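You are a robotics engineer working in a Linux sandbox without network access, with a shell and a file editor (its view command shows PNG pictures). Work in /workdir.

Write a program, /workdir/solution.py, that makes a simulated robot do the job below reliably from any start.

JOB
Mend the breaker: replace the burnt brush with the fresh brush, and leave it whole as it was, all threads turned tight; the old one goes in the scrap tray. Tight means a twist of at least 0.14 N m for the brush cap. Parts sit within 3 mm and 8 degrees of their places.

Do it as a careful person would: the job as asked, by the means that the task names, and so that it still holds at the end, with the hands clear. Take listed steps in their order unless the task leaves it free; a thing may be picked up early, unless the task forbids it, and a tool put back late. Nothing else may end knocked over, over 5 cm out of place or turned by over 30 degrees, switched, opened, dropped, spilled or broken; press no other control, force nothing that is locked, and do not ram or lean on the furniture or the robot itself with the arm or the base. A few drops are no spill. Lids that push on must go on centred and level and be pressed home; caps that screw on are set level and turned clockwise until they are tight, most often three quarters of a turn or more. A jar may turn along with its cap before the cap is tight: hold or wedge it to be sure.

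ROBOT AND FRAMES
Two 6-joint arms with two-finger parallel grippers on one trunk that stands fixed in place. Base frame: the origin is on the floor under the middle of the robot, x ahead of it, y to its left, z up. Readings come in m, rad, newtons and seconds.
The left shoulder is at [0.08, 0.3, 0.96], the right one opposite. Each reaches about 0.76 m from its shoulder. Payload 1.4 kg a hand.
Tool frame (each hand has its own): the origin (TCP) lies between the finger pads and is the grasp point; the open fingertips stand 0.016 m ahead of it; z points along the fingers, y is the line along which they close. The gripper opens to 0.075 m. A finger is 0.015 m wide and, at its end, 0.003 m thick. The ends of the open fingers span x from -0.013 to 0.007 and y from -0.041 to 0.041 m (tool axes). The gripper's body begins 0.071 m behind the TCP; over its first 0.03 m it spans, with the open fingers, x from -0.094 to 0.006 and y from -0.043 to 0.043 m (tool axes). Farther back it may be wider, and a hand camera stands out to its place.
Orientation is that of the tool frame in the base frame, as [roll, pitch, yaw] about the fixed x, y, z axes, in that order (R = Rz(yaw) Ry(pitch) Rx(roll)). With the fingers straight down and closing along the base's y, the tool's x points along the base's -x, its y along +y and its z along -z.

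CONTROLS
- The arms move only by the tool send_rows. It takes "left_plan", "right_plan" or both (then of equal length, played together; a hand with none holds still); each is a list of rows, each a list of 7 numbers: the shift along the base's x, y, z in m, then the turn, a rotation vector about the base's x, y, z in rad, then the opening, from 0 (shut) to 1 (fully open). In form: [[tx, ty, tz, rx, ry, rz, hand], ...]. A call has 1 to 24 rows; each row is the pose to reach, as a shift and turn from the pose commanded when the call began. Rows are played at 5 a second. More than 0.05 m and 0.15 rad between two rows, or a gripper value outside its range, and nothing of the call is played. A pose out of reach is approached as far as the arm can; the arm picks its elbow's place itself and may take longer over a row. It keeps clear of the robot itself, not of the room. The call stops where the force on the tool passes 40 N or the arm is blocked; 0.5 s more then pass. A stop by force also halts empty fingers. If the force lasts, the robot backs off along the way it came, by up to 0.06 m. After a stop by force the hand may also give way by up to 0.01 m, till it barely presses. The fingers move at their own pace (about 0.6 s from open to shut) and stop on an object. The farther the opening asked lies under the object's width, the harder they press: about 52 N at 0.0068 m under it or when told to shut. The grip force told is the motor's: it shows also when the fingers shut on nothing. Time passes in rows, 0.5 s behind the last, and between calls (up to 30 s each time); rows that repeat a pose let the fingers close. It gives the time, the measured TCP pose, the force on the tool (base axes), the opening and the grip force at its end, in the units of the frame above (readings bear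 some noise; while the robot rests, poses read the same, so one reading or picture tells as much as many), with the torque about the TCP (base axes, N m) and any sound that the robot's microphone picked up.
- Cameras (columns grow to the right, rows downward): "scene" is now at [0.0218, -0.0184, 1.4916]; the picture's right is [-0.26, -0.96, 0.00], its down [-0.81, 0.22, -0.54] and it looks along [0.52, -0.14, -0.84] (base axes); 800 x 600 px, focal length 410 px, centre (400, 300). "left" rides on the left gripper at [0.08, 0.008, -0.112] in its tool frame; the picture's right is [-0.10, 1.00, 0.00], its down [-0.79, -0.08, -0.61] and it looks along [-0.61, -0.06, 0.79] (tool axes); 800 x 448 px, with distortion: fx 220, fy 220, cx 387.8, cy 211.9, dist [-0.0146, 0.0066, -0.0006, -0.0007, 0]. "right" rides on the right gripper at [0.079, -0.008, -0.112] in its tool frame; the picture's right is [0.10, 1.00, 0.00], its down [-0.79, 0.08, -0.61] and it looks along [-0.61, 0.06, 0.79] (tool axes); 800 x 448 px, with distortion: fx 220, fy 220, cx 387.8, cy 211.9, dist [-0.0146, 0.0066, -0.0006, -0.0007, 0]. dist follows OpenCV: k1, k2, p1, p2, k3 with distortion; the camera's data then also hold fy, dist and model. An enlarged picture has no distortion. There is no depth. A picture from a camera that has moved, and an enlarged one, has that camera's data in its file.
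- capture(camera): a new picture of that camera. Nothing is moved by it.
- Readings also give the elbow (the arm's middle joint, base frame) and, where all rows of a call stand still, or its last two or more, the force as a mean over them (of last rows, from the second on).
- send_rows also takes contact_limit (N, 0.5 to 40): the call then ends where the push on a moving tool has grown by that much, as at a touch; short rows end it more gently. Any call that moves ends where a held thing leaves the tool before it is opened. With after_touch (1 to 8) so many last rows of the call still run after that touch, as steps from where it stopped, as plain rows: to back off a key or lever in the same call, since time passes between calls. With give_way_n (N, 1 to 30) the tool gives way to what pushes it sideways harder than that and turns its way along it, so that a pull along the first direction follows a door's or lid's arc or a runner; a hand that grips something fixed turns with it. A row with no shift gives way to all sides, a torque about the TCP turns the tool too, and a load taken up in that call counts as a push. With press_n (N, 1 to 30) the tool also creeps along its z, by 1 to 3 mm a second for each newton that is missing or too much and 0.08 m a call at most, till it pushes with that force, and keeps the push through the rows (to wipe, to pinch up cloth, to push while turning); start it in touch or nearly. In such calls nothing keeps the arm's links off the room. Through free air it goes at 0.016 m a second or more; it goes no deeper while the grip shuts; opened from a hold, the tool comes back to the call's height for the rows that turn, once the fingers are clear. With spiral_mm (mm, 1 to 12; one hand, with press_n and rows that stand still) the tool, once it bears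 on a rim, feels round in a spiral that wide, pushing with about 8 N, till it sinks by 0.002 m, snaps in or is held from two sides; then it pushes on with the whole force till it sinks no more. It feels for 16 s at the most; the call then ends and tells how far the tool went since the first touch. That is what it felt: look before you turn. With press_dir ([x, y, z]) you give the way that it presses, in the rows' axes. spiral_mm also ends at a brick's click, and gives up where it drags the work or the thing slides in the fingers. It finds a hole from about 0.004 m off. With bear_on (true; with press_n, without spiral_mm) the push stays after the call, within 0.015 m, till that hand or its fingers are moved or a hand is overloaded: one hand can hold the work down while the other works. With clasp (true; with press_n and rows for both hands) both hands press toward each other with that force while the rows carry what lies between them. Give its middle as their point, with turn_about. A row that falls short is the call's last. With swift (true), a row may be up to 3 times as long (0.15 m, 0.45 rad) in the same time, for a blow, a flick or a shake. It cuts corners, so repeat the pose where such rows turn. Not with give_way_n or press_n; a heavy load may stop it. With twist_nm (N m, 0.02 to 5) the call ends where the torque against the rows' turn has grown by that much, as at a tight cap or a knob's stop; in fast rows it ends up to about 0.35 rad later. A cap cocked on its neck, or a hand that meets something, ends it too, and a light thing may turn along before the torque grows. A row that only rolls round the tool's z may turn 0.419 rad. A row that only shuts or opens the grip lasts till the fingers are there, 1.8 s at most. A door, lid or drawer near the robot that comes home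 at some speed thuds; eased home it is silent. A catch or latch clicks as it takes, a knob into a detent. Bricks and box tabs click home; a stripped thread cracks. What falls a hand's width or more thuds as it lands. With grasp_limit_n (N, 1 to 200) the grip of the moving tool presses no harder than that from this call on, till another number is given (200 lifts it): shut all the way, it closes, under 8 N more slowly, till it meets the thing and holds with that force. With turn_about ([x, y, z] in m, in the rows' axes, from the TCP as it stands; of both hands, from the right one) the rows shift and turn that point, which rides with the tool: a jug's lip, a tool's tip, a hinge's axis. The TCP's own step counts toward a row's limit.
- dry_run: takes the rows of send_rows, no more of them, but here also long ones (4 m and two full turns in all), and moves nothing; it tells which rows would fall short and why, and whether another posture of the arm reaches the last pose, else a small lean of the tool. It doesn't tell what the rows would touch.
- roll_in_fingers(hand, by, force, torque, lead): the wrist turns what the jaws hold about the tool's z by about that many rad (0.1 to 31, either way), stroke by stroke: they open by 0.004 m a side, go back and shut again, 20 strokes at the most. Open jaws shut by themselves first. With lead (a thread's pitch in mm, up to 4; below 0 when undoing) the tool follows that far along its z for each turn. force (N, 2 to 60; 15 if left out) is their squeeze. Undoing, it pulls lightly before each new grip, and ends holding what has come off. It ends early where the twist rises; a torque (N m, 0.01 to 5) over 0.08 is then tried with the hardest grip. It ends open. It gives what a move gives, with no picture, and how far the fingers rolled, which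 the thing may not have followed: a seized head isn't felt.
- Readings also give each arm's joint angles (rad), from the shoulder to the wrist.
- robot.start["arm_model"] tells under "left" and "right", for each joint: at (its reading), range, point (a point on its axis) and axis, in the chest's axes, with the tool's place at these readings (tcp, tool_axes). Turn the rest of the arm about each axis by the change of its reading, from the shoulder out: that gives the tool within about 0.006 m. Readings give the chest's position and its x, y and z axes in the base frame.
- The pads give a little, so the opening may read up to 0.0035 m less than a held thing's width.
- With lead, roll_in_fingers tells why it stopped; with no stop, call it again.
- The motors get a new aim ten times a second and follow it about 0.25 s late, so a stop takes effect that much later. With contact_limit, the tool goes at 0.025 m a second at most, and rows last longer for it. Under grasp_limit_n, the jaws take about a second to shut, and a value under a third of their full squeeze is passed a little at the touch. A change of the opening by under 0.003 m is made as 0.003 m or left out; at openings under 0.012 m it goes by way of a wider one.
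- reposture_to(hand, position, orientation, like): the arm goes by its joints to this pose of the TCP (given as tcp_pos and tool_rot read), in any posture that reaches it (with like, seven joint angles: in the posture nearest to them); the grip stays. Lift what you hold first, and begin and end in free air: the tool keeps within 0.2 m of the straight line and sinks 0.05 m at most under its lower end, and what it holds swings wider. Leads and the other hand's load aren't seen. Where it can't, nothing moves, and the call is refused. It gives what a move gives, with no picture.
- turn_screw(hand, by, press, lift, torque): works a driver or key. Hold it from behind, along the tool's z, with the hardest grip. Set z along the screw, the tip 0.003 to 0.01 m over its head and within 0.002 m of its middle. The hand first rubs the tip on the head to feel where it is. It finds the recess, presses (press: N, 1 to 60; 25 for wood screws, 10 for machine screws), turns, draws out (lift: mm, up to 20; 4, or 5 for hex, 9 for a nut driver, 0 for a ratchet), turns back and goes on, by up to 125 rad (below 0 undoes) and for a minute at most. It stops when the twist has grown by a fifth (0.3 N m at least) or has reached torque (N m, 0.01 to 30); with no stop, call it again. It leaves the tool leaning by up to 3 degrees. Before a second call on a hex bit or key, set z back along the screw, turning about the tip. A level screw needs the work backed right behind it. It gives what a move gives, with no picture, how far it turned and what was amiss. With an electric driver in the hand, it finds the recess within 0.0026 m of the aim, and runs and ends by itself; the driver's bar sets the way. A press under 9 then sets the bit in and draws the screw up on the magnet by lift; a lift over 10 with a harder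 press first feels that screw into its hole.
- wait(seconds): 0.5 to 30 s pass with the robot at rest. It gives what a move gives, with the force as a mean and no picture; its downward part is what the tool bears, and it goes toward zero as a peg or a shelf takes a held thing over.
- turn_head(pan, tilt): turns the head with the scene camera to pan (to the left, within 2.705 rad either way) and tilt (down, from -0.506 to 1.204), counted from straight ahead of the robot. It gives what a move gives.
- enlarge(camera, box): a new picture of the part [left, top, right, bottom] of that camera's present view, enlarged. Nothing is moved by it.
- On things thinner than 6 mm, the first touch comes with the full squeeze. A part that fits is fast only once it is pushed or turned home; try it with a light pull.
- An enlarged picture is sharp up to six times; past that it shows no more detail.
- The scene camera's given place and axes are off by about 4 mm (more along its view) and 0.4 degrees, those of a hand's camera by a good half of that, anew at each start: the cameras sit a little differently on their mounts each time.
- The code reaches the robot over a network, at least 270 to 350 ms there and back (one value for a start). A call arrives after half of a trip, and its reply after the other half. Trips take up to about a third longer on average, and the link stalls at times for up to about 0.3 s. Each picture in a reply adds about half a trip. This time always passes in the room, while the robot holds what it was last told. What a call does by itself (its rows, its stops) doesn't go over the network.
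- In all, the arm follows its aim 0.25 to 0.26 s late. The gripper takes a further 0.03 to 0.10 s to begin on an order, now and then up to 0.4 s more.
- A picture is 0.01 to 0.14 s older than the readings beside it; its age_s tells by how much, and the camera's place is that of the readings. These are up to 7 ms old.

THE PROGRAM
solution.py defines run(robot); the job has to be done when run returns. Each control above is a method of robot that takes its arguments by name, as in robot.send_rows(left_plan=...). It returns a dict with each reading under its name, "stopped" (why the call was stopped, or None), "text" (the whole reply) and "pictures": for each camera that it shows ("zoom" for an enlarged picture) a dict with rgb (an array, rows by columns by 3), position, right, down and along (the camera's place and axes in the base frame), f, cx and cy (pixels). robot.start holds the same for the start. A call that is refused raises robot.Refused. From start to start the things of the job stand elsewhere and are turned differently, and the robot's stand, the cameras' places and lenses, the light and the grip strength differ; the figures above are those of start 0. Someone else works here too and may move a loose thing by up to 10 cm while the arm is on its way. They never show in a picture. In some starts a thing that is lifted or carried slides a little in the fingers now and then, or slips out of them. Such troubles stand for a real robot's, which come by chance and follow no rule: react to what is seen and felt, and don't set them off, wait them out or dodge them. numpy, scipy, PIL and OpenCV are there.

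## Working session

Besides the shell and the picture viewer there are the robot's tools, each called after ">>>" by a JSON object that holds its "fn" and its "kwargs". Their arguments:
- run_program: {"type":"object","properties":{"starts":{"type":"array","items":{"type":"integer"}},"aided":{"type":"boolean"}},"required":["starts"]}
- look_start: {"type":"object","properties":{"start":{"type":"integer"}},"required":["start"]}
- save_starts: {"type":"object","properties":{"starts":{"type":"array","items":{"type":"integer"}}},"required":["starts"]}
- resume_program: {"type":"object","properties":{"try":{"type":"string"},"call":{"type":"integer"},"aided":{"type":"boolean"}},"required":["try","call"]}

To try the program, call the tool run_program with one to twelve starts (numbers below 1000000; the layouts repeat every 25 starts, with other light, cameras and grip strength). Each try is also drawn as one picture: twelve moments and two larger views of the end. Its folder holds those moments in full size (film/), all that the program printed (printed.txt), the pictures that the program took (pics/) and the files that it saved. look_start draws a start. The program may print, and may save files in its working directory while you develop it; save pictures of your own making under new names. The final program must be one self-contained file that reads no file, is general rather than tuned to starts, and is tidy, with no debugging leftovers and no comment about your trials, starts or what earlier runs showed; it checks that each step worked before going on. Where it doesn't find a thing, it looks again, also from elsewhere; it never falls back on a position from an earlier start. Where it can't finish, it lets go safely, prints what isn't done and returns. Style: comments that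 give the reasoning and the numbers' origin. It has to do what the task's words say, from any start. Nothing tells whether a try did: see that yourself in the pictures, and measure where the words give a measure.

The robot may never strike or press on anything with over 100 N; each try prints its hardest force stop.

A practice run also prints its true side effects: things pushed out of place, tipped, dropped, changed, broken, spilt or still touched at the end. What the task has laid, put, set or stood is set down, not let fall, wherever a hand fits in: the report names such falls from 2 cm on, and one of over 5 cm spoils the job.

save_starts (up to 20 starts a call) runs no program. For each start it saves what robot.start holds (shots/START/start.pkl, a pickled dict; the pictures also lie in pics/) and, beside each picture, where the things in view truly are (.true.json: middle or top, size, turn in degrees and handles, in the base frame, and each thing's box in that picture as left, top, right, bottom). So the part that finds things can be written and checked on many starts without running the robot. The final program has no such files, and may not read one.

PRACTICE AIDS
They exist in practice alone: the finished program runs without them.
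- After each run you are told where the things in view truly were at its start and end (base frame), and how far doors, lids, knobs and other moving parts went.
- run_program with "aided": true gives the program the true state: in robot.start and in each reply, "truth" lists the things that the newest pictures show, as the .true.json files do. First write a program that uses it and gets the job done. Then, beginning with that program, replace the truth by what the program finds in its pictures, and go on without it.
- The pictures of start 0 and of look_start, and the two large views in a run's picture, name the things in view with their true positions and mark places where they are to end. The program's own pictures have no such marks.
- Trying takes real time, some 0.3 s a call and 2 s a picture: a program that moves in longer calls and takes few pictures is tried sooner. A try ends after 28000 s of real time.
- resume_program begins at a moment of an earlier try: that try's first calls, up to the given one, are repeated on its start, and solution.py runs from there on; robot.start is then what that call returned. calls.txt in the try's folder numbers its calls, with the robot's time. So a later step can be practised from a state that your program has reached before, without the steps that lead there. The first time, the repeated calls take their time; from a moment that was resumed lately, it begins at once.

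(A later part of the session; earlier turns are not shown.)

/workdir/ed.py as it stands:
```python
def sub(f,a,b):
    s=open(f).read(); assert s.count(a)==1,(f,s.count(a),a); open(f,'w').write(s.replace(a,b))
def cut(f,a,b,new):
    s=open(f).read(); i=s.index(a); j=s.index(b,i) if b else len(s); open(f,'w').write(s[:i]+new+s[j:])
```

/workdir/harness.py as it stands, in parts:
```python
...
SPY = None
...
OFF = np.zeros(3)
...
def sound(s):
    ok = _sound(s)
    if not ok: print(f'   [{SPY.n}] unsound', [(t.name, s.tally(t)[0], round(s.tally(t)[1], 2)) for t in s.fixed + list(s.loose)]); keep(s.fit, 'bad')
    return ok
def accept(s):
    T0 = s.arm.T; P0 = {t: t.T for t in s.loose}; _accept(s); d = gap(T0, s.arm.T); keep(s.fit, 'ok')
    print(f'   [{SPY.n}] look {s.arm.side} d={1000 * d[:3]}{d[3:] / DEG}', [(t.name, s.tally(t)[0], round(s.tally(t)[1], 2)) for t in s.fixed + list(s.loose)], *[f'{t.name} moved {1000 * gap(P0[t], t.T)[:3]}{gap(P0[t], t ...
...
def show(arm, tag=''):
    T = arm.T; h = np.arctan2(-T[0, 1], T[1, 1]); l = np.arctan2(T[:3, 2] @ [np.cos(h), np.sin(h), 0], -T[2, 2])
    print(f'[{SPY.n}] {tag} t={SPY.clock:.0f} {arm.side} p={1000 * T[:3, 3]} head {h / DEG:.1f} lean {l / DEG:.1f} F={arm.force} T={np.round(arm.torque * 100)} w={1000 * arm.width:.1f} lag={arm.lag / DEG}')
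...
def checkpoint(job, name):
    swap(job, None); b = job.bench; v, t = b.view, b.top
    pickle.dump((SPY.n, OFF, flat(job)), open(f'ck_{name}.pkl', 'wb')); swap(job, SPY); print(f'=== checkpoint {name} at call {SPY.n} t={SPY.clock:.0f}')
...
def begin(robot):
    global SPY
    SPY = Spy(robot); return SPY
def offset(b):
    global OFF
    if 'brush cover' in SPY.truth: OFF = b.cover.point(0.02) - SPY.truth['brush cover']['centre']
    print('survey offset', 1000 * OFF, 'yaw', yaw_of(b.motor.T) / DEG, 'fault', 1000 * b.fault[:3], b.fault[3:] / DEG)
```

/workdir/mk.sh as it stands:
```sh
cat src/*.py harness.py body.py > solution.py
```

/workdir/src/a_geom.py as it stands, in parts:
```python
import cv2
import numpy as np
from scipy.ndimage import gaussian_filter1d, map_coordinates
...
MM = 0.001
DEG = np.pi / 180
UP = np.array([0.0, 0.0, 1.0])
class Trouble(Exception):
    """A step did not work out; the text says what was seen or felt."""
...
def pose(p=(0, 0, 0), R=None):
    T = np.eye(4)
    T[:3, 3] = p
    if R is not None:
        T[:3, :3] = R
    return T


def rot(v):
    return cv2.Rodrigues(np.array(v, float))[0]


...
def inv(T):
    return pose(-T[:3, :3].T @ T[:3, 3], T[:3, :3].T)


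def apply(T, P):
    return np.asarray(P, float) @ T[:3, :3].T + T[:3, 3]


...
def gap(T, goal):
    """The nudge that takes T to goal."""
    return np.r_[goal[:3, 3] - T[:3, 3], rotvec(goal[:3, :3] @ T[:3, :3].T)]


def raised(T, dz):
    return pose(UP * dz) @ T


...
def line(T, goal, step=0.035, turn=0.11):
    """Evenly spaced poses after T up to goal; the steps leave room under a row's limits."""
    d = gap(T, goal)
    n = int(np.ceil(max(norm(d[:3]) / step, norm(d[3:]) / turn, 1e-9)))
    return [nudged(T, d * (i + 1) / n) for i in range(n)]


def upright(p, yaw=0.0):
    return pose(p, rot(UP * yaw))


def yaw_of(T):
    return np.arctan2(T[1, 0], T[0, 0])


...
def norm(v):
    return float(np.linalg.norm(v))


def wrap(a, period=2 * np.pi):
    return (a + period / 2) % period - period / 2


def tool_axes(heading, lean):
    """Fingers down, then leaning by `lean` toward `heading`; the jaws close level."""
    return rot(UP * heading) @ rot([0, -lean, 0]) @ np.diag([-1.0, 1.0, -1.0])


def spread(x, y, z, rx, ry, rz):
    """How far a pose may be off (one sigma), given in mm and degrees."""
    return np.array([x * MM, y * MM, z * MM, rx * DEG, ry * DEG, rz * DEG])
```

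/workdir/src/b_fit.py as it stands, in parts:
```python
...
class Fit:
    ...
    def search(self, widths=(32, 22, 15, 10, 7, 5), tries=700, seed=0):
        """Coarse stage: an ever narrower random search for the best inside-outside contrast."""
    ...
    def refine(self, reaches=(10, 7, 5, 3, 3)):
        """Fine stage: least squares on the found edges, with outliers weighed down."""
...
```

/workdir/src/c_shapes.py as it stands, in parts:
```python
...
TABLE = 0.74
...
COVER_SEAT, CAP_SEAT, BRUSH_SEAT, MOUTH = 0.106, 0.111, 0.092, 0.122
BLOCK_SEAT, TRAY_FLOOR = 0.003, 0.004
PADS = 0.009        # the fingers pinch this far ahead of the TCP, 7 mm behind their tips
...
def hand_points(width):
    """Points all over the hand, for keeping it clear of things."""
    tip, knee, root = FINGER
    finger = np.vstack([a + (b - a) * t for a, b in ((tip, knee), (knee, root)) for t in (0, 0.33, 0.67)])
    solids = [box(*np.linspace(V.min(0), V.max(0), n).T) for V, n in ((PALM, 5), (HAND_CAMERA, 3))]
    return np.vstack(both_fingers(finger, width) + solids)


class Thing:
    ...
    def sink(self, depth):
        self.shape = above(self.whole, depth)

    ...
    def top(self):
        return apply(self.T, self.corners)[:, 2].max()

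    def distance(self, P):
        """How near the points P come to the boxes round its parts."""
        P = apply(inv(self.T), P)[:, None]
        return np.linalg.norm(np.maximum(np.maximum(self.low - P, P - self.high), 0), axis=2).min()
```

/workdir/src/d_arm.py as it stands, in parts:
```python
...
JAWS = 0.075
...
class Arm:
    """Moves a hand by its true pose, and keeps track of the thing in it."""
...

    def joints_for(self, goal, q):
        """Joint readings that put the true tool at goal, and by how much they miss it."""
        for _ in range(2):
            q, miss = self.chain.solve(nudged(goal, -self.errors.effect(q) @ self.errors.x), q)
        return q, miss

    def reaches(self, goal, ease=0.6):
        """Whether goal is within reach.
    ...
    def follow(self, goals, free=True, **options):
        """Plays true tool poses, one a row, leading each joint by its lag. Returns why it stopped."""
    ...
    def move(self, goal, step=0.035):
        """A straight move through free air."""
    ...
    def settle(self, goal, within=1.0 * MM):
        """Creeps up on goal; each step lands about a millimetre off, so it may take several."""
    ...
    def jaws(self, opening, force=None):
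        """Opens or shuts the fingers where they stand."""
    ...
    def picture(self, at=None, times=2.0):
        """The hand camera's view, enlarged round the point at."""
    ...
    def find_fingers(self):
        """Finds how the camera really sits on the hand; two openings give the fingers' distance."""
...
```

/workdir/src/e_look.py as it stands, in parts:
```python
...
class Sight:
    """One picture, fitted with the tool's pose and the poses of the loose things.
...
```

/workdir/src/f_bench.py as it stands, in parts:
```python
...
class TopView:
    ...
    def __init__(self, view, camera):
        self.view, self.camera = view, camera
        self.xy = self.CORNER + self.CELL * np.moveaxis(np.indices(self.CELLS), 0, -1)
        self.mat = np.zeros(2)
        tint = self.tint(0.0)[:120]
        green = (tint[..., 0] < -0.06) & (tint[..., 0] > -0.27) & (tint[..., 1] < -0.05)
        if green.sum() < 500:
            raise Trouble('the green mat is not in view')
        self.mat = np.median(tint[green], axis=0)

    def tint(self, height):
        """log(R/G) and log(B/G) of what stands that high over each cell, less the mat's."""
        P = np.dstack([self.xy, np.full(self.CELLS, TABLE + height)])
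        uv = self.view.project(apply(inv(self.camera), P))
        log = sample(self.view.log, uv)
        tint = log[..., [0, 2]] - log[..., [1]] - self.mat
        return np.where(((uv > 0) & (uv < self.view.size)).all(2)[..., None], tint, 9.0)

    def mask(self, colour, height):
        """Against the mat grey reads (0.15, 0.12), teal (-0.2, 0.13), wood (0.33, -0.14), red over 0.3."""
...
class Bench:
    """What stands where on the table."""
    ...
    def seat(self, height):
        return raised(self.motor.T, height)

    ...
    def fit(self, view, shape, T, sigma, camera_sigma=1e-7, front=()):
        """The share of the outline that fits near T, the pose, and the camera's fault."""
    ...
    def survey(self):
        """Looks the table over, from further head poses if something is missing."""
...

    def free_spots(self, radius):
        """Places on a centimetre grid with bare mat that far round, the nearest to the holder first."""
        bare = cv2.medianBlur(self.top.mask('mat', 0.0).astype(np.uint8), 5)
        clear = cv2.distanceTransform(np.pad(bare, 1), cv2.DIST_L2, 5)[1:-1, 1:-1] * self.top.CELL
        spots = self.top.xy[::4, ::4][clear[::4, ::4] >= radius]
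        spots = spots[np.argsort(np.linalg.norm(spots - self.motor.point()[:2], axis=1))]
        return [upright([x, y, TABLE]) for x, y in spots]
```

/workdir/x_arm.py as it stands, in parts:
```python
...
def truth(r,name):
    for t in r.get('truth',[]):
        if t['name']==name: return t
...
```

```bash
cd /workdir && cat > src/g_hands.py <<'EOF'
# ---------------------------------------------------------------- planning and single moves

LEANS = np.arange(10, 46, 5) * DEG      # leaning outward buys the reach that these arms lack
HOVER = 0.05                            # lifts each part clear of the one that it sits on
CLEAR = 0.014                           # room kept round the hand in free moves
ON_TABLE = spread(5, 5, 0.4, 0.3, 0.3, 0.3)
ON_MOTOR = spread(0.5, 0.5, 1, 0.3, 0.3, 0.3)
IN_HAND = spread(1.2, 0.5, 1.2, 0.7, 4, 1)      # between the jaws a part can slide and swing


class Missing(Trouble):
    """A thing is not where it was believed to be."""

    def __init__(self, thing, text):
        super().__init__(f'the {thing.name} {text}')
        self.thing = thing


class Hands:
    """Looks, grips, carries and sets down, with one arm at a time."""

    def __init__(self, robot):
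        self.bench = Bench(robot)
        self.arms = [Arm(robot, side) for side in ('left', 'right')]
        self.arm = None

    # -- looking

    def look(self, loose=None, at=None, times=2.0):
        """Corrects the working arm's pose and the loose things' by a picture; False if none fits."""
        arm, bench, loose = self.arm, self.bench, dict(loose or {})
        if at is None:
            at = apply(arm.T, UP * 0.02)
            toward = bench.motor.point(0.06) - at
            at = at + toward * min(0.5, 0.05 / norm(toward))
        view = arm.picture(at, times)
        for widths, wider in (((), 1), ((16, 11, 8, 5), 1), ((32, 22, 15, 10, 7, 5), 3)):
            sight = Sight(arm, view, bench.things, [bench.motor], {t: s * wider for t, s in loose.items()})
            sight.fit.search(np.array(widths) * times / 2).refine()
            if sight.sound():
                sight.accept()
                return True
        return False

    def see(self, thing):
        """Looks for a standing thing where it is believed to be."""
        bench = self.bench
        doubt = ON_MOTOR if bench.motor.carries(thing) else ON_TABLE
        doubt = doubt + spread(0, 0, 0, 0, 0, 5) * (not thing.is_round)
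        return self.look({t: doubt for t in [thing] + [bench.block] * bench.block.carries(thing)})

    def see_held(self):
        arm = self.arm
        if not (arm.holds() and self.look({arm.held: IN_HAND})):
            raise Missing(arm.held, 'is not in the hand as it was taken')

    def get_bearings(self):
        """An arm's first looks at the motor, from high up: its readings are still degrees off."""
        arm, bench = self.arm, self.bench
        fingers_found = False
        for shift, turn in ((0.0, 0), (0.03, 20), (-0.03, -20), (0.06, 0)):
            heading = self.broadside - arm.sign * (15 + turn) * DEG
            point = bench.motor.point(0.21) + rot(UP * heading) @ [-0.06, shift, 0]
            goals = [pose(point, tool_axes(heading, lean)) for lean in LEANS]
            arm.move(next(filter(arm.reaches, goals), goals[-1]))
            fingers_found = fingers_found or arm.find_fingers()
            view = arm.picture()
            for seed in range(3):
                sight = Sight(arm, view, bench.things, [bench.motor], {})
                sight.fit.search((16, 11, 8, 5, 4), seed=seed).refine()
                if fingers_found and sight.sound():
                    sight.accept()
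                    if self.look(at=bench.motor.point(0.1)):
                        arm.knows_itself = True
                        return
        raise Trouble(f'the {arm.side} camera does not make out the motor')

    # -- planning

    @property
    def broadside(self):
        """The heading square to the motor, away from the robot: it shows the motor best."""
        return wrap(yaw_of(self.bench.motor.T) + np.pi / 2, np.pi)

    def grip_pose(self, thing, T, heading, lean):
        return pose(apply(T, UP * thing.grip), tool_axes(heading, lean)) @ pose(UP * -PADS)

    def gape(self, thing):
        return min(JAWS, thing.width + 0.02)

    def works(self, arm, thing, T, G, ease):
        """Whether the arm reaches the grip G on the thing standing at T, with room for the hand."""
        bench, hand = self.bench, hand_points(self.gape(thing))
        points, is_body = apply(G, hand), hand[:, 2] < -0.05
        # The fingers may come as near as they must to what the thing sits in.
        seats = [t for t in bench.things if t.distance(T[None, :3, 3]) < 0.002]
        room = min(bench.room(points, seats + [thing]), bench.room(points[is_body], [thing]),
                   points[is_body, 2].min() - TABLE)
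        return (room > CLEAR * ease and arm.reaches(raised(G, 0.03), ease)
                and arm.reaches(G) and arm.reaches(raised(G, HOVER + 0.01)))

    def grips(self, arm, thing, T, lean, ease, any_way=False):
        """The grips that work on the thing standing at T, the nearest to broadside first."""
        if thing.is_round or any_way:
            headings = self.broadside + DEG * np.array(sorted(range(-80, 81, 10), key=abs))
        else:
            headings = [wrap(yaw_of(T) + np.pi / 2 - self.broadside, np.pi) + self.broadside]
        poses = (self.grip_pose(thing, T, heading, lean) for heading in headings)
        return (G for G in poses if self.works(arm, thing, T, G, ease))

    def grip(self, thing, T=None, any_way=False):
        """A wish for plan: a grip on the thing where it stands, or at T."""
        T = thing.T if T is None else T
        return lambda arm, lean, ease: next(self.grips(arm, thing, T, lean, ease, any_way), None)

    def parking(self, thing):
        """A wish for plan: a free place on the mat near the motor, and the grip there."""
        bench, hand = self.bench, hand_points(self.gape(thing))
        others = [t for t in bench.things if t is not thing and t.point()[2] < TABLE + 0.01]
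        spots = [T for T in bench.free_spots(0.04) if min(t.distance(T[None, :3, 3]) for t in others) > 0.055]

        def wish(arm, lean, ease):
            for T in spots[:40]:
                for G in self.grips(arm, thing, T, lean, ease):
                    points = apply(G, hand)
                    if bench.bare(points[points[:, 2] < TABLE + 0.045]).min() > 0.008 * ease:
                        return T, G
        return wish

    def plan(self, task, *wishes):
        """Takes the arm and the least lean at which all wishes are met, and returns their answers.

        A part keeps its lean from grip to release. A change of arms counts as ten degrees.
        """
        pairs = sorted(((arm, lean) for lean in LEANS for arm in self.arms),
                       key=lambda pair: pair[1] + 10.1 * DEG * (pair[0] is not self.arm))
        for ease in (1.0, 0.6, 0.3):
            for arm, lean in pairs:
                answers = list(takewhile(lambda a: a is not None, (w(arm, lean, ease) for w in wishes)))
                if len(answers) == len(wishes):
                    print('plan', task, arm.side, round(lean / DEG), ease)
                    self.use(arm)
                    return answers
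        raise Trouble(f'no arm has the reach and room to {task}')

    # -- moving

    def rest(self, arm):
        """Draws a hand up and aside, out of the other's way and the head camera's view."""
        if arm.T[2, 3] < 0.93:
            arm.move(raised(arm.T, 0.95 - arm.T[2, 3]))
        arm.move(pose([0.32, arm.sign * 0.43, 0.99], tool_axes(arm.sign * 10 * DEG, 15 * DEG)))
        if arm is self.arm:
            self.arm = None

    def use(self, arm):
        if arm is not self.arm:
            if self.arm:
                self.rest(self.arm)
            self.arm = arm
            if not arm.knows_itself:
                self.get_bearings()

    def travel(self, goal):
        """Goes to goal by the lowest way that keeps the hand and its load clear: up, across, down."""
        arm = self.arm
        points = hand_points(arm.width)
        if arm.held:
            points = np.r_[points, apply(arm.hold, arm.held.corners)]

        def room(T):
            return self.bench.room(apply(T, points), [arm.held])

        lifts = np.arange(0, 0.17, 0.02)
        ends = [[raised(T, h) for h in lifts if h == 0 or arm.reaches(raised(T, h), 0.2)] for T in (arm.T, goal)]
        best = None
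        for a, b in sorted(((a, b) for a in ends[0] for b in ends[1]), key=lambda ab: ab[0][2, 3] + ab[1][2, 3]):
            least = min(map(room, line(a, b, 0.012, 0.15)))
            if best is None or least > best[0]:
                best = least, a, b
            if least > min(CLEAR, room(goal) - 0.002):
                break
        least, a, b = best
        if least < 0.004:
            raise Trouble(f'no free way for the {arm.side} arm')
        for corner in (a, b, goal):
            if norm(gap(arm.T, corner)[:3]) > 0.004:
                arm.move(corner)

    # -- gripping and letting go

    def close_in(self, thing, G):
        """Brings the open jaws round a thing, looking on the way down."""
        arm = self.arm
        grip = inv(thing.T) @ G
        arm.opening = self.gape(thing)
        self.travel(raised(G, HOVER))
        for height, within in ((thing.height - thing.grip + 0.014, 3 * MM), (0.0, 1.5 * MM)):
            if not self.see(thing):
                raise Missing(thing, 'is not where it was')
            arm.settle(raised(thing.T @ grip, height), within)

    def pinch(self, thing, force):
        self.arm.jaws(0.0, force)
        if abs(self.arm.width - thing.width) > 3.5 * MM:
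            raise Missing(thing, f'is not between the jaws, which stand at {self.arm.width / MM:.0f} mm')

    def take_hold(self, thing):
        """The jaws pull a part to their middle, or the arm to the part: one more look tells."""
        self.see(thing)
        self.arm.held, self.arm.hold = thing, inv(self.arm.T) @ thing.T

    def pick(self, thing, G, force):
        """Grips a thing and draws it straight up out of its place."""
        arm = self.arm
        self.close_in(thing, G)
        self.pinch(thing, force)
        self.take_hold(thing)
        start = arm.T
        arm.follow(line(start, raised(start, 0.036), 0.004), free=False)
        thing.sink(0)
        if arm.T[2, 3] < start[2, 3] + 0.02:
            raise Trouble(f'the {thing.name} does not come away')

    def let_go(self, thing):
        self.arm.held = None
        self.arm.jaws(self.gape(thing))

    def over(self, G, T):
        """The tool pose nearest to G that stands the held thing at T."""
        arm = self.arm
        yaw = yaw_of(G @ arm.hold)
        if not arm.held.is_round:
            yaw += wrap(yaw_of(T) - yaw, np.pi)
        return upright(T[:3, 3], yaw) @ inv(arm.hold)

    def lower(self, G, T, height):
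        """Lowers the held thing to that height over T or to a touch; returns the height reached.

        Friction alone can read as a touch, so it goes on for as long as that gains anything.
        """
        arm, last = self.arm, np.inf
        while last - arm.held.point()[2] > 1.5 * MM:
            last = arm.held.point()[2]
            if not arm.follow(line(arm.T, raised(self.over(G, T), height), 0.004), free=False, contact_limit=6):
                break
        return arm.held.point()[2] - T[2, 3]

    def centre(self, G, T, height, within):
        """Brings the held thing's foot over T; each step lands a millimetre or so off, by chance."""
        arm = self.arm
        for _ in range(8):
            arm.move(raised(self.over(G, T), height))
            if norm((arm.held.point() - T[:3, 3])[:2]) < within:
                break

    def fit_on(self, G, T, clear, rim, within):
        """Lowers the held thing into or onto its seat T, till it rests that near to it and centred.

        Above the height clear it may move freely; at the height rim the tight fit begins.
        """
        arm, thing = self.arm, self.arm.held
        self.travel(raised(self.over(G, T), HOVER))
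        self.see_held()
        self.centre(G, T, clear + 0.005, 1.5 * MM)
        for _ in range(8):
            if thing.point()[2] > T[2, 3] + rim + 0.009:
                self.lower(G, T, rim + 0.005)
            self.see_held()
            self.centre(G, T, rim + 0.004, 1.0 * MM)
            height = self.lower(G, T, -0.002)
            print('   lowered', 1000 * (thing.point() - T[:3, 3]), arm.force)
            if height < within and norm((thing.point() - T[:3, 3])[:2]) < 2 * MM:
                return
            arm.follow(line(arm.T, raised(self.over(G, T), rim + 0.006), 0.005), free=False)
        raise Trouble(f'the {thing.name} does not go into its place')

    def set_down(self, G, T):
        """Stands the held thing at T, feeling its way down."""
        arm, thing = self.arm, self.arm.held
        self.see_held()
        arm.move(raised(self.over(G, T), HOVER - 0.005))
        if self.lower(G, T, -0.005) > 0.005:
            arm.follow(line(arm.T, raised(self.over(G, T), HOVER), 0.01), free=False)
            raise Trouble(f'the {thing.name} meets something on the way down')
        self.let_go(thing)
        thing.T = upright([*thing.point()[:2], T[2, 3]], yaw_of(thing.T))
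        arm.move(raised(arm.T, HOVER))

    def park(self, T, G):
        self.travel(raised(self.over(G, T), HOVER))
        self.set_down(G, T)

EOF
cat > src/h_job.py <<'EOF'

# ---------------------------------------------------------------- the job

CAP_RISE, PITCH = 0.005, 0.0017     # the cap rises that far over its three turns of thread
FIRM = 200                          # asks for the gripper's full squeeze


class Job(Hands):

    def sweep(self, arm, lean, ease):
        """A wish for plan: the lean and the headings, up to 120 degrees, for turning the cap."""
        cap, T = self.bench.cap, self.bench.seat(CAP_SEAT)
        best, run = [], []
        for heading in self.broadside + DEG * np.arange(-80, 81, 10):
            works = self.works(arm, cap, T, self.grip_pose(cap, T, heading, lean), ease)
            run = run + [heading] if works else []
            best = max(best, run, key=len)
        best = best[max(len(best) - 13, 0) // 2:][:13]
        return (lean, best[0], best[-1]) if len(best) > 9 * ease else None

    def turn(self, lean, start, end, rise, step=6 * DEG):
        """Tool poses that turn the cap about its own axis, that far above its seat."""
        cap, T = self.bench.cap, self.bench.seat(CAP_SEAT + rise)
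        headings = np.linspace(start, end, int(np.ceil(abs(end - start) / step - 1e-6)) + 1)
        return [self.grip_pose(cap, T, heading, lean) for heading in headings]

    def regrip(self, lean, start, end, rise, force, looking):
        """Lets the cap go at one heading and takes it again at another."""
        arm, cap = self.arm, self.bench.cap
        self.let_go(cap)
        cap.T = self.bench.seat(CAP_SEAT + rise)
        poses = self.turn(lean, start, end, rise, 7.5 * DEG)
        if looking:
            self.see(cap)
        arm.follow(poses)
        if looking:
            self.see(cap)
        if norm(gap(arm.T, poses[-1])[:3]) > 2.5 * MM:
            arm.settle(poses[-1], 2.5 * MM)
        self.pinch(cap, force)

    def take_cover_off(self):
        cover = self.bench.cover
        G, place = self.plan('take the cover off', self.grip(cover), self.parking(cover))
        self.pick(cover, G, 40)
        self.park(*place)

    def unscrew_cap(self):
        cap = self.bench.cap
        (lean, first, last), place = self.plan('unscrew the cap', self.sweep, self.parking(cap))
        arm, start, rise = self.arm, (first + last) / 2, 0.0
        self.close_in(cap, self.turn(lean, start, last, rise)[0])
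        self.pinch(cap, 40)
        for stroke in range(int(30 / (last - first))):
            rise = min(CAP_RISE, rise + PITCH * (last - start) / (2 * np.pi))
            poses = self.turn(lean, start, last, rise)
            arm.follow(poses[1:], free=False)
            # A light pull, about 7 N, tells whether the thread still holds.
            cap.T = self.bench.seat(CAP_SEAT + rise)
            hold, height = inv(arm.T) @ cap.T, arm.T[2, 3]
            arm.follow(line(poses[-1], raised(poses[-1], 0.012), 0.004), free=False)
            if arm.T[2, 3] - height > 0.005:
                arm.held, arm.hold = cap, hold
                arm.move(raised(poses[-1], 0.035), 0.008)
                print('strokes', stroke + 1)
                return self.park(*place)
            arm.follow(poses[-1:], free=False)
            self.regrip(lean, last, first, rise, 40, looking=stroke % 4 == 0)
            start = first
        raise Trouble('the cap does not come off')

    def scrap_burnt_brush(self):
        burnt, tray = self.bench.burnt, self.bench.tray
        G, H = self.plan('scrap the burnt brush', self.grip(burnt),
                         self.grip(burnt, raised(tray.T, TRAY_FLOOR), any_way=True))
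        self.pick(burnt, G, FIRM)
        yaw = yaw_of(H @ self.arm.hold)
        self.travel(raised(self.over(H, upright(tray.point(TRAY_FLOOR), yaw)), HOVER))
        if not self.see(tray):
            raise Missing(tray, 'is not where it was')
        self.set_down(H, upright(tray.point(TRAY_FLOOR), yaw))

    def fit_fresh_brush(self):
        fresh, T = self.bench.fresh, self.bench.seat(BRUSH_SEAT)
        H, G = self.plan('fit the fresh brush', self.grip(fresh, T), self.grip(fresh))
        self.pick(fresh, G, FIRM)
        self.fit_on(H, T, MOUTH - BRUSH_SEAT, MOUTH - BRUSH_SEAT, 0.005)
        self.let_go(fresh)
        fresh.T = T
        fresh.sink(MOUTH - BRUSH_SEAT)
        self.arm.move(raised(self.arm.T, 0.03))
        if not self.see(fresh):
            raise Missing(fresh, 'is not seen in the slot')

    def screw_cap_on(self):
        cap, T = self.bench.cap, self.bench.seat(CAP_SEAT)
        (lean, last, first), G = self.plan('screw the cap on', self.sweep, self.grip(cap))
        arm, middle, force = self.arm, (first + last) / 2, 20
        self.pick(cap, G, 40)
        self.fit_on(self.grip_pose(cap, T, middle, lean), T, 0.026, MOUTH - CAP_SEAT, CAP_RISE + 0.003)
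        start, rise = middle, CAP_RISE
        self.regrip(lean, start, first, rise, force, looking=True)
        start = first
        for stroke in range(int(30 / (first - last))):
            # Aiming 3 mm low keeps a push of about 2 N on the thread.
            stopped = arm.follow(self.turn(lean, start, last, rise - 0.003)[1:], free=False, twist_nm=0.2)
            now = start + gap(self.grip_pose(cap, T, start, lean), arm.T)[5]
            rise = max(0.0, rise - PITCH * (start - now) / (2 * np.pi))
            show(arm, f'stroke {stroke}')
            if stopped or arm.torque[2] > 0.2:
                self.regrip(lean, now, middle + 15 * DEG, rise, force, looking=True)
                free = arm.torque[2]
                now = middle - 15 * DEG
                poses = self.turn(lean, middle + 15 * DEG, now, rise - 0.003, 2 * DEG)
                arm.follow(poses[1:] + poses[-1:] * 3, free=False)
                print('twist', round(free, 2), round(arm.torque[2], 2))
                if arm.torque[2] > 0.26:
                    break
            self.regrip(lean, now, first, rise, force, looking=stroke % 4 == 3)
        else:
            raise Trouble('the cap does not come tight')
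        arm.follow([raised(arm.T, 0)], free=False)
        self.let_go(cap)
        cap.T = T
        arm.move(raised(arm.T, 0.035))
        if not self.see(cap):
            raise Trouble('the cap is tight but not down on its seat')

    def press_cover_on(self):
        cover, T = self.bench.cover, self.bench.seat(COVER_SEAT)
        H, G = self.plan('press the cover on', self.grip(cover, T), self.grip(cover))
        arm = self.arm
        self.pick(cover, G, 40)
        self.fit_on(H, T, 0.036, CAP_SEAT - COVER_SEAT, 0.007)
        home = self.over(H, T)
        for depth in np.arange(0.006, 0.05, 0.007):
            arm.follow(line(raised(home, 0.007 - depth), raised(home, -depth), 0.002), free=False)
            print('press', depth, 1000 * (cover.point() - T[:3, 3]), arm.force)
            if 'snap' in arm.text:
                break
        arm.follow(line(raised(home, -depth), home, 0.01), free=False)
        self.let_go(cover)
        cover.T = T
        arm.move(raised(arm.T, HOVER))
        if not self.see(cover):
            raise Trouble('the cover is not seen on its seat')

    def steps(self):
        return [self.take_cover_off, self.unscrew_cap, self.scrap_burnt_brush,
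                self.fit_fresh_brush, self.screw_cap_on, self.press_cover_on]

EOF
python3 - <<'EOF'
from ed import *
sub('src/a_geom.py','import cv2\n','from itertools import takewhile\n\nimport cv2\n')
sub('src/c_shapes.py','''    def distance(self, P):''','''    def carries(self, other):
        return other is not self and bool(self.distance(other.T[None, :3, 3]) < 0.002)

    def distance(self, P):''')
sub('src/d_arm.py','''    def joints_for(self, goal, q):''','''    def holds(self):
        return abs(self.width - self.held.width) < 3.5 * MM

    def joints_for(self, goal, q):''')
cut('src/f_bench.py','    def free_spots(self, radius):',None,'''    def bare(self, P):
        """How far the mat is bare round the places under the points P."""
        cells = np.round((P[:, :2] - self.top.CORNER) / self.top.CELL).astype(int)
        return self.top.bare[tuple(np.clip(cells, 0, np.array(self.top.CELLS) - 1).T)]

    def free_spots(self, radius):
        """Places with bare mat that far round, the nearest to the holder first.

        All are on the robot's side of the motor, away from the leaflet that stands behind it.
        """
        spots = self.top.xy[::6, ::6][self.top.bare[::6, ::6] >= radius]
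        off = spots - self.motor.point()[:2]
        across = self.motor.T[:2, 1] * np.sign(self.motor.T[0, 1])
        order = np.argsort(np.linalg.norm(off, axis=1))
        return [upright([*spots[k], TABLE]) for k in order if off[k] @ across < 0]

''')
sub('src/f_bench.py','''        self.mat = np.median(tint[green], axis=0)
''','''        self.mat = np.median(tint[green], axis=0)
        mat = np.pad(cv2.medianBlur(self.mask('mat', 0.0).astype(np.uint8), 5), 1)
        self.bare = cv2.distanceTransform(mat, cv2.DIST_L2, 5)[1:-1, 1:-1] * self.CELL
''')
EOF
cat > body.py <<'EOF'
def run(robot):
    job=Job(begin(robot)); b=job.bench
    for a in job.arms: job.rest(a)
    b.survey(); offset(b)
    for t in (b.fresh,b.tray):
        tr=SPY.truth[t.name]; print(t.name,1000*(t.point(t.height/2)-OFF-tr['centre']),round(wrap(yaw_of(t.T)/DEG-tr['yaw'],180),1))
    checkpoint(job,'survey')
EOF
sh mk.sh
```

```text
(no output)
```

>>> {"fn": "run_program", "kwargs": {"starts": [0,1,2,3,4,5,6,7,8,9], "aided": true}}

```text
start 0: the program ran to its end; ended at 11 s after 9 calls; force stops 0; side effects: none; picture: runs/024_start0/film.png
truly, at the start (base frame, m): fresh brush middle [0.435, -0.08, 0.765], turned -81.0 degrees; brush cover middle [0.393, 0.055, 0.866], turned -81.0 degrees; scrap top [0.288, -0.063, 0.744], turned -75.0 degrees; red tray middle [0.276, 0.376, 0.758], turned -81.0 degrees; scrap tray middle [0.288, -0.063, 0.754], turned -75.0 degrees; brush leaflet middle [0.622, 0.11, 0.873], turned -85.0 degrees
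truly, at the end (base frame, m): fresh brush middle [0.435, -0.08, 0.765], turned -81.0 degrees; brush cover middle [0.393, 0.055, 0.866], turned -81.0 degrees; scrap top [0.288, -0.063, 0.744], turned -75.0 degrees; red tray middle [0.276, 0.376, 0.758], turned -81.0 degrees; scrap tray middle [0.288, -0.063, 0.754], turned -75.0 degrees
survey offset [-7.7 -0.3 -0. ] yaw -80.85540398007082 fault [-3.1 -0.4  0.5] [-0.2  0.3  0. ]
fresh brush [-0.7  0.2 -0.2] 0.1
scrap tray [0.3 0.  0. ] 0.3
=== checkpoint survey at call 9 t=8

start 1: the program ran to its end; ended at 11 s after 9 calls; force stops 0; side effects: none; picture: runs/024_start1/film.png
truly, at the start (base frame, m): fresh brush middle [0.485, 0.02, 0.765], turned -81.0 degrees; brush cover middle [0.443, 0.155, 0.866], turned -81.0 degrees; scrap top [0.322, -0.016, 0.744], turned -81.0 degrees; red tray middle [0.326, 0.476, 0.758], turned -81.0 degrees; brush leaflet middle [0.674, 0.255, 0.873], turned -77.0 degrees; scrap tray middle [0.322, -0.016, 0.754], turned -81.0 degrees
truly, at the end (base frame, m): fresh brush middle [0.485, 0.02, 0.765], turned -81.0 degrees; brush cover middle [0.443, 0.155, 0.866], turned -81.0 degrees; scrap top [0.322, -0.016, 0.744], turned -81.0 degrees; red tray middle [0.326, 0.476, 0.758], turned -81.0 degrees; brush leaflet middle [0.674, 0.255, 0.873], turned -77.0 degrees
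survey offset [ 0.5  0.5 -0. ] yaw -80.85979320820577 fault [-0.8 -0.1  2.5] [0.  0.3 0.1]
fresh brush [-0.3 -0.4 -0.2] -0.1
scrap tray [ 0.3 -0.8 -0. ] -0.3
=== checkpoint survey at call 9 t=8

start 2: the program ran to its end; ended at 11 s after 9 calls; force stops 0; side effects: none; picture: runs/024_start2/film.png
truly, at the start (base frame, m): fresh brush middle [0.485, -0.08, 0.765], turned -81.0 degrees; brush cover middle [0.443, 0.055, 0.866], turned -81.0 degrees; scrap top [0.351, -0.075, 0.744], turned -84.0 degrees; red tray middle [0.326, 0.376, 0.758], turned -81.0 degrees; scrap tray middle [0.351, -0.075, 0.754], turned -84.0 degrees; brush leaflet middle [0.664, 0.109, 0.873], turned -80.0 degrees
truly, at the end (base frame, m): fresh brush middle [0.485, -0.08, 0.765], turned -81.0 degrees; brush cover middle [0.443, 0.055, 0.866], turned -81.0 degrees; scrap top [0.351, -0.075, 0.744], turned -84.0 degrees; red tray middle [0.326, 0.376, 0.758], turned -81.0 degrees; scrap tray middle [0.351, -0.075, 0.754], turned -84.0 degrees
survey offset [-10.5  -2.6  -0. ] yaw -80.7779622523324 fault [-3.7 -1.1  6.5] [-0.   0.3 -0. ]
fresh brush [-0.8 -0.1 -0.2] 0.1
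scrap tray [ 0.5 -0.4 -0. ] -0.4
=== checkpoint survey at call 9 t=8

start 3: the program ran to its end; ended at 11 s after 9 calls; force stops 0; side effects: none; picture: runs/024_start3/film.png
truly, at the start (base frame, m): fresh brush middle [0.485, 0.02, 0.765], turned -81.0 degrees; brush cover middle [0.443, 0.155, 0.866], turned -81.0 degrees; scrap top [0.307, 0.156, 0.744], turned -46.0 degrees; scrap tray middle [0.307, 0.156, 0.754], turned -46.0 degrees; red tray middle [0.326, 0.476, 0.758], turned -81.0 degrees; brush leaflet middle [0.633, 0.28, 0.873], turned -89.0 degrees
truly, at the end (base frame, m): fresh brush middle [0.485, 0.02, 0.765], turned -81.0 degrees; brush cover middle [0.443, 0.155, 0.866], turned -81.0 degrees; scrap top [0.307, 0.156, 0.744], turned -46.0 degrees; red tray middle [0.326, 0.476, 0.758], turned -81.0 degrees; scrap tray middle [0.307, 0.156, 0.754], turned -46.0 degrees; brush leaflet middle [0.633, 0.28, 0.873], turned -89.0 degrees
survey offset [-3.1 -3.9  0. ] yaw -81.1902143822371 fault [-1.8 -0.1 -1.6] [-0.   0.5  0. ]
fresh brush [-1.1 -0.4 -0.2] -0.3
scrap tray [ 0.9  0.4 -0. ] -0.2
=== checkpoint survey at call 9 t=8

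start 4: the program ran to its end; ended at 10 s after 9 calls; force stops 0; side effects: none; picture: runs/024_start4/film.png
truly, at the start (base frame, m): fresh brush middle [0.535, -0.03, 0.765], turned -81.0 degrees; brush cover middle [0.493, 0.105, 0.866], turned -81.0 degrees; scrap top [0.405, -0.039, 0.744], turned -52.0 degrees; red tray middle [0.376, 0.426, 0.758], turned -81.0 degrees; scrap tray middle [0.405, -0.039, 0.754], turned -52.0 degrees; brush leaflet middle [0.697, 0.148, 0.873], turned -78.0 degrees
truly, at the end (base frame, m): fresh brush middle [0.535, -0.03, 0.765], turned -81.0 degrees; brush cover middle [0.493, 0.105, 0.866], turned -81.0 degrees; scrap top [0.405, -0.039, 0.744], turned -52.0 degrees; red tray middle [0.376, 0.426, 0.758], turned -81.0 degrees
survey offset [-13.5   3.5  -0. ] yaw -80.64227475371398 fault [-3.5 -0.1  7.2] [-0.1  0.4  0.1]
fresh brush [-0.3  0.2 -0.2] 0.3
scrap tray [ 0.6 -0.4 -0. ] 0.7
=== checkpoint survey at call 9 t=7

start 5: the program ran to its end; ended at 10 s after 9 calls; force stops 0; side effects: none; picture: runs/024_start5/film.png
truly, at the start (base frame, m): fresh brush middle [0.485, -0.08, 0.765], turned -81.0 degrees; brush cover middle [0.443, 0.055, 0.866], turned -81.0 degrees; scrap top [0.32, -0.104, 0.744], turned -76.0 degrees; red tray middle [0.326, 0.376, 0.758], turned -81.0 degrees; scrap tray middle [0.32, -0.104, 0.754], turned -76.0 degrees; brush leaflet middle [0.644, 0.163, 0.873], turned -79.0 degrees
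truly, at the end (base frame, m): fresh brush middle [0.485, -0.08, 0.765], turned -81.0 degrees; brush cover middle [0.443, 0.055, 0.866], turned -81.0 degrees; scrap top [0.32, -0.104, 0.744], turned -76.0 degrees; red tray middle [0.326, 0.376, 0.758], turned -81.0 degrees; scrap tray middle [0.32, -0.104, 0.754], turned -76.0 degrees; brush leaflet middle [0.644, 0.163, 0.873], turned -79.0 degrees
survey offset [-5.7 -0.6 -0. ] yaw -80.69475973239918 fault [-1.1 -0.9  1.5] [ 0.1  0.5 -0.1]
fresh brush [-0.1 -0.2 -0.2] 0.2
scrap tray [ 1.3 -0.9  0. ] 0.7
=== checkpoint survey at call 9 t=8

start 6: the program ran to its end; ended at 11 s after 9 calls; force stops 0; side effects: none; picture: runs/024_start6/film.png
truly, at the start (base frame, m): fresh brush middle [0.485, -0.13, 0.765], turned -81.0 degrees; brush cover middle [0.443, 0.005, 0.866], turned -81.0 degrees; scrap top [0.324, -0.061, 0.744], turned 76.0 degrees; red tray middle [0.326, 0.326, 0.758], turned -81.0 degrees; scrap tray middle [0.324, -0.061, 0.754], turned 76.0 degrees; brush leaflet middle [0.684, 0.065, 0.873], turned -77.0 degrees
truly, at the end (base frame, m): fresh brush middle [0.485, -0.13, 0.765], turned -81.0 degrees; brush cover middle [0.443, 0.005, 0.866], turned -81.0 degrees; scrap top [0.324, -0.061, 0.744], turned 76.0 degrees; red tray middle [0.326, 0.326, 0.758], turned -81.0 degrees; scrap tray middle [0.324, -0.061, 0.754], turned 76.0 degrees
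survey offset [-14.6   3.8  -0. ] yaw -80.85244569224037 fault [-2.6 -0.1  0.9] [-0.4  0.6 -0. ]
fresh brush [-0.5  0.5 -0.2] 0.2
scrap tray [ 1.4  0.2 -0. ] 0.3
=== checkpoint survey at call 9 t=8

start 7: the program ran to its end; ended at 11 s after 9 calls; force stops 0; side effects: none; picture: runs/024_start7/film.png
truly, at the start (base frame, m): fresh brush middle [0.485, -0.13, 0.765], turned -81.0 degrees; brush cover middle [0.443, 0.005, 0.866], turned -81.0 degrees; scrap top [0.33, -0.149, 0.744], turned -73.0 degrees; red tray middle [0.326, 0.326, 0.758], turned -81.0 degrees; scrap tray middle [0.33, -0.149, 0.754], turned -73.0 degrees; brush leaflet middle [0.627, 0.129, 0.873], turned -94.0 degrees
truly, at the end (base frame, m): fresh brush middle [0.485, -0.13, 0.765], turned -81.0 degrees; brush cover middle [0.443, 0.005, 0.866], turned -81.0 degrees; scrap top [0.33, -0.149, 0.744], turned -73.0 degrees; red tray middle [0.326, 0.326, 0.758], turned -81.0 degrees; scrap tray middle [0.33, -0.149, 0.754], turned -73.0 degrees
survey offset [-2.1 -0.5 -0. ] yaw -80.71116278064008 fault [-2.  -0.3  2.6] [-0.4  0.5 -0. ]
fresh brush [-0.   0.1 -0.2] 0.3
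scrap tray [ 1.5 -0.1  0. ] 0.6
=== checkpoint survey at call 9 t=8

start 8: the program crashed; ended at 34 s after 36 calls; force stops 0; side effects: none; picture: runs/024_start8/film.png
truly, at the start (base frame, m): fresh brush middle [0.535, -0.03, 0.765], turned -81.0 degrees; brush cover middle [0.493, 0.105, 0.866], turned -81.0 degrees; scrap top [0.427, -0.035, 0.744], turned -26.0 degrees; red tray middle [0.376, 0.426, 0.758], turned -81.0 degrees; scrap tray middle [0.427, -0.035, 0.754], turned -26.0 degrees; brush leaflet middle [0.725, 0.201, 0.873], turned -78.0 degrees
truly, at the end (base frame, m): fresh brush middle [0.535, -0.03, 0.765], turned -81.0 degrees; brush cover middle [0.493, 0.105, 0.866], turned -81.0 degrees; scrap top [0.427, -0.035, 0.744], turned -26.0 degrees; red tray middle [0.376, 0.426, 0.758], turned -81.0 degrees
Traceback (most recent call last):
  File "solution.py", line 1434, in run
    b.survey(); offset(b)
    ~~~~~~~~^^
  File "solution.py", line 889, in survey
    raise Trouble('the motor, the fresh brush and the scrap tray are not all in view')
<run_path>.Trouble: the motor, the fresh brush and the scrap tray are not all in view

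start 9: the program ran to its end; ended at 10 s after 9 calls; force stops 0; side effects: none; picture: runs/024_start9/film.png
truly, at the start (base frame, m): fresh brush middle [0.485, -0.18, 0.765], turned -81.0 degrees; brush cover middle [0.443, -0.045, 0.866], turned -81.0 degrees; scrap top [0.321, -0.138, 0.744], turned -161.0 degrees; red tray middle [0.326, 0.276, 0.758], turned -81.0 degrees; scrap tray middle [0.321, -0.138, 0.754], turned -161.0 degrees; brush leaflet middle [0.661, 0.087, 0.873], turned -81.0 degrees
truly, at the end (base frame, m): fresh brush middle [0.485, -0.18, 0.765], turned -81.0 degrees; brush cover middle [0.443, -0.045, 0.866], turned -81.0 degrees; scrap top [0.321, -0.138, 0.744], turned -161.0 degrees; red tray middle [0.326, 0.276, 0.758], turned -81.0 degrees; scrap tray middle [0.321, -0.138, 0.754], turned -161.0 degrees
survey offset [-8.1 -0.7 -0. ] yaw -81.20547942520962 fault [-3.7 -0.9  5.4] [-0.1  0.2 -0.1]
fresh brush [-1.9  0.3 -0.2] 0.2
scrap tray [-0.   0.6 -0. ] -0.1
=== checkpoint survey at call 9 t=8
```

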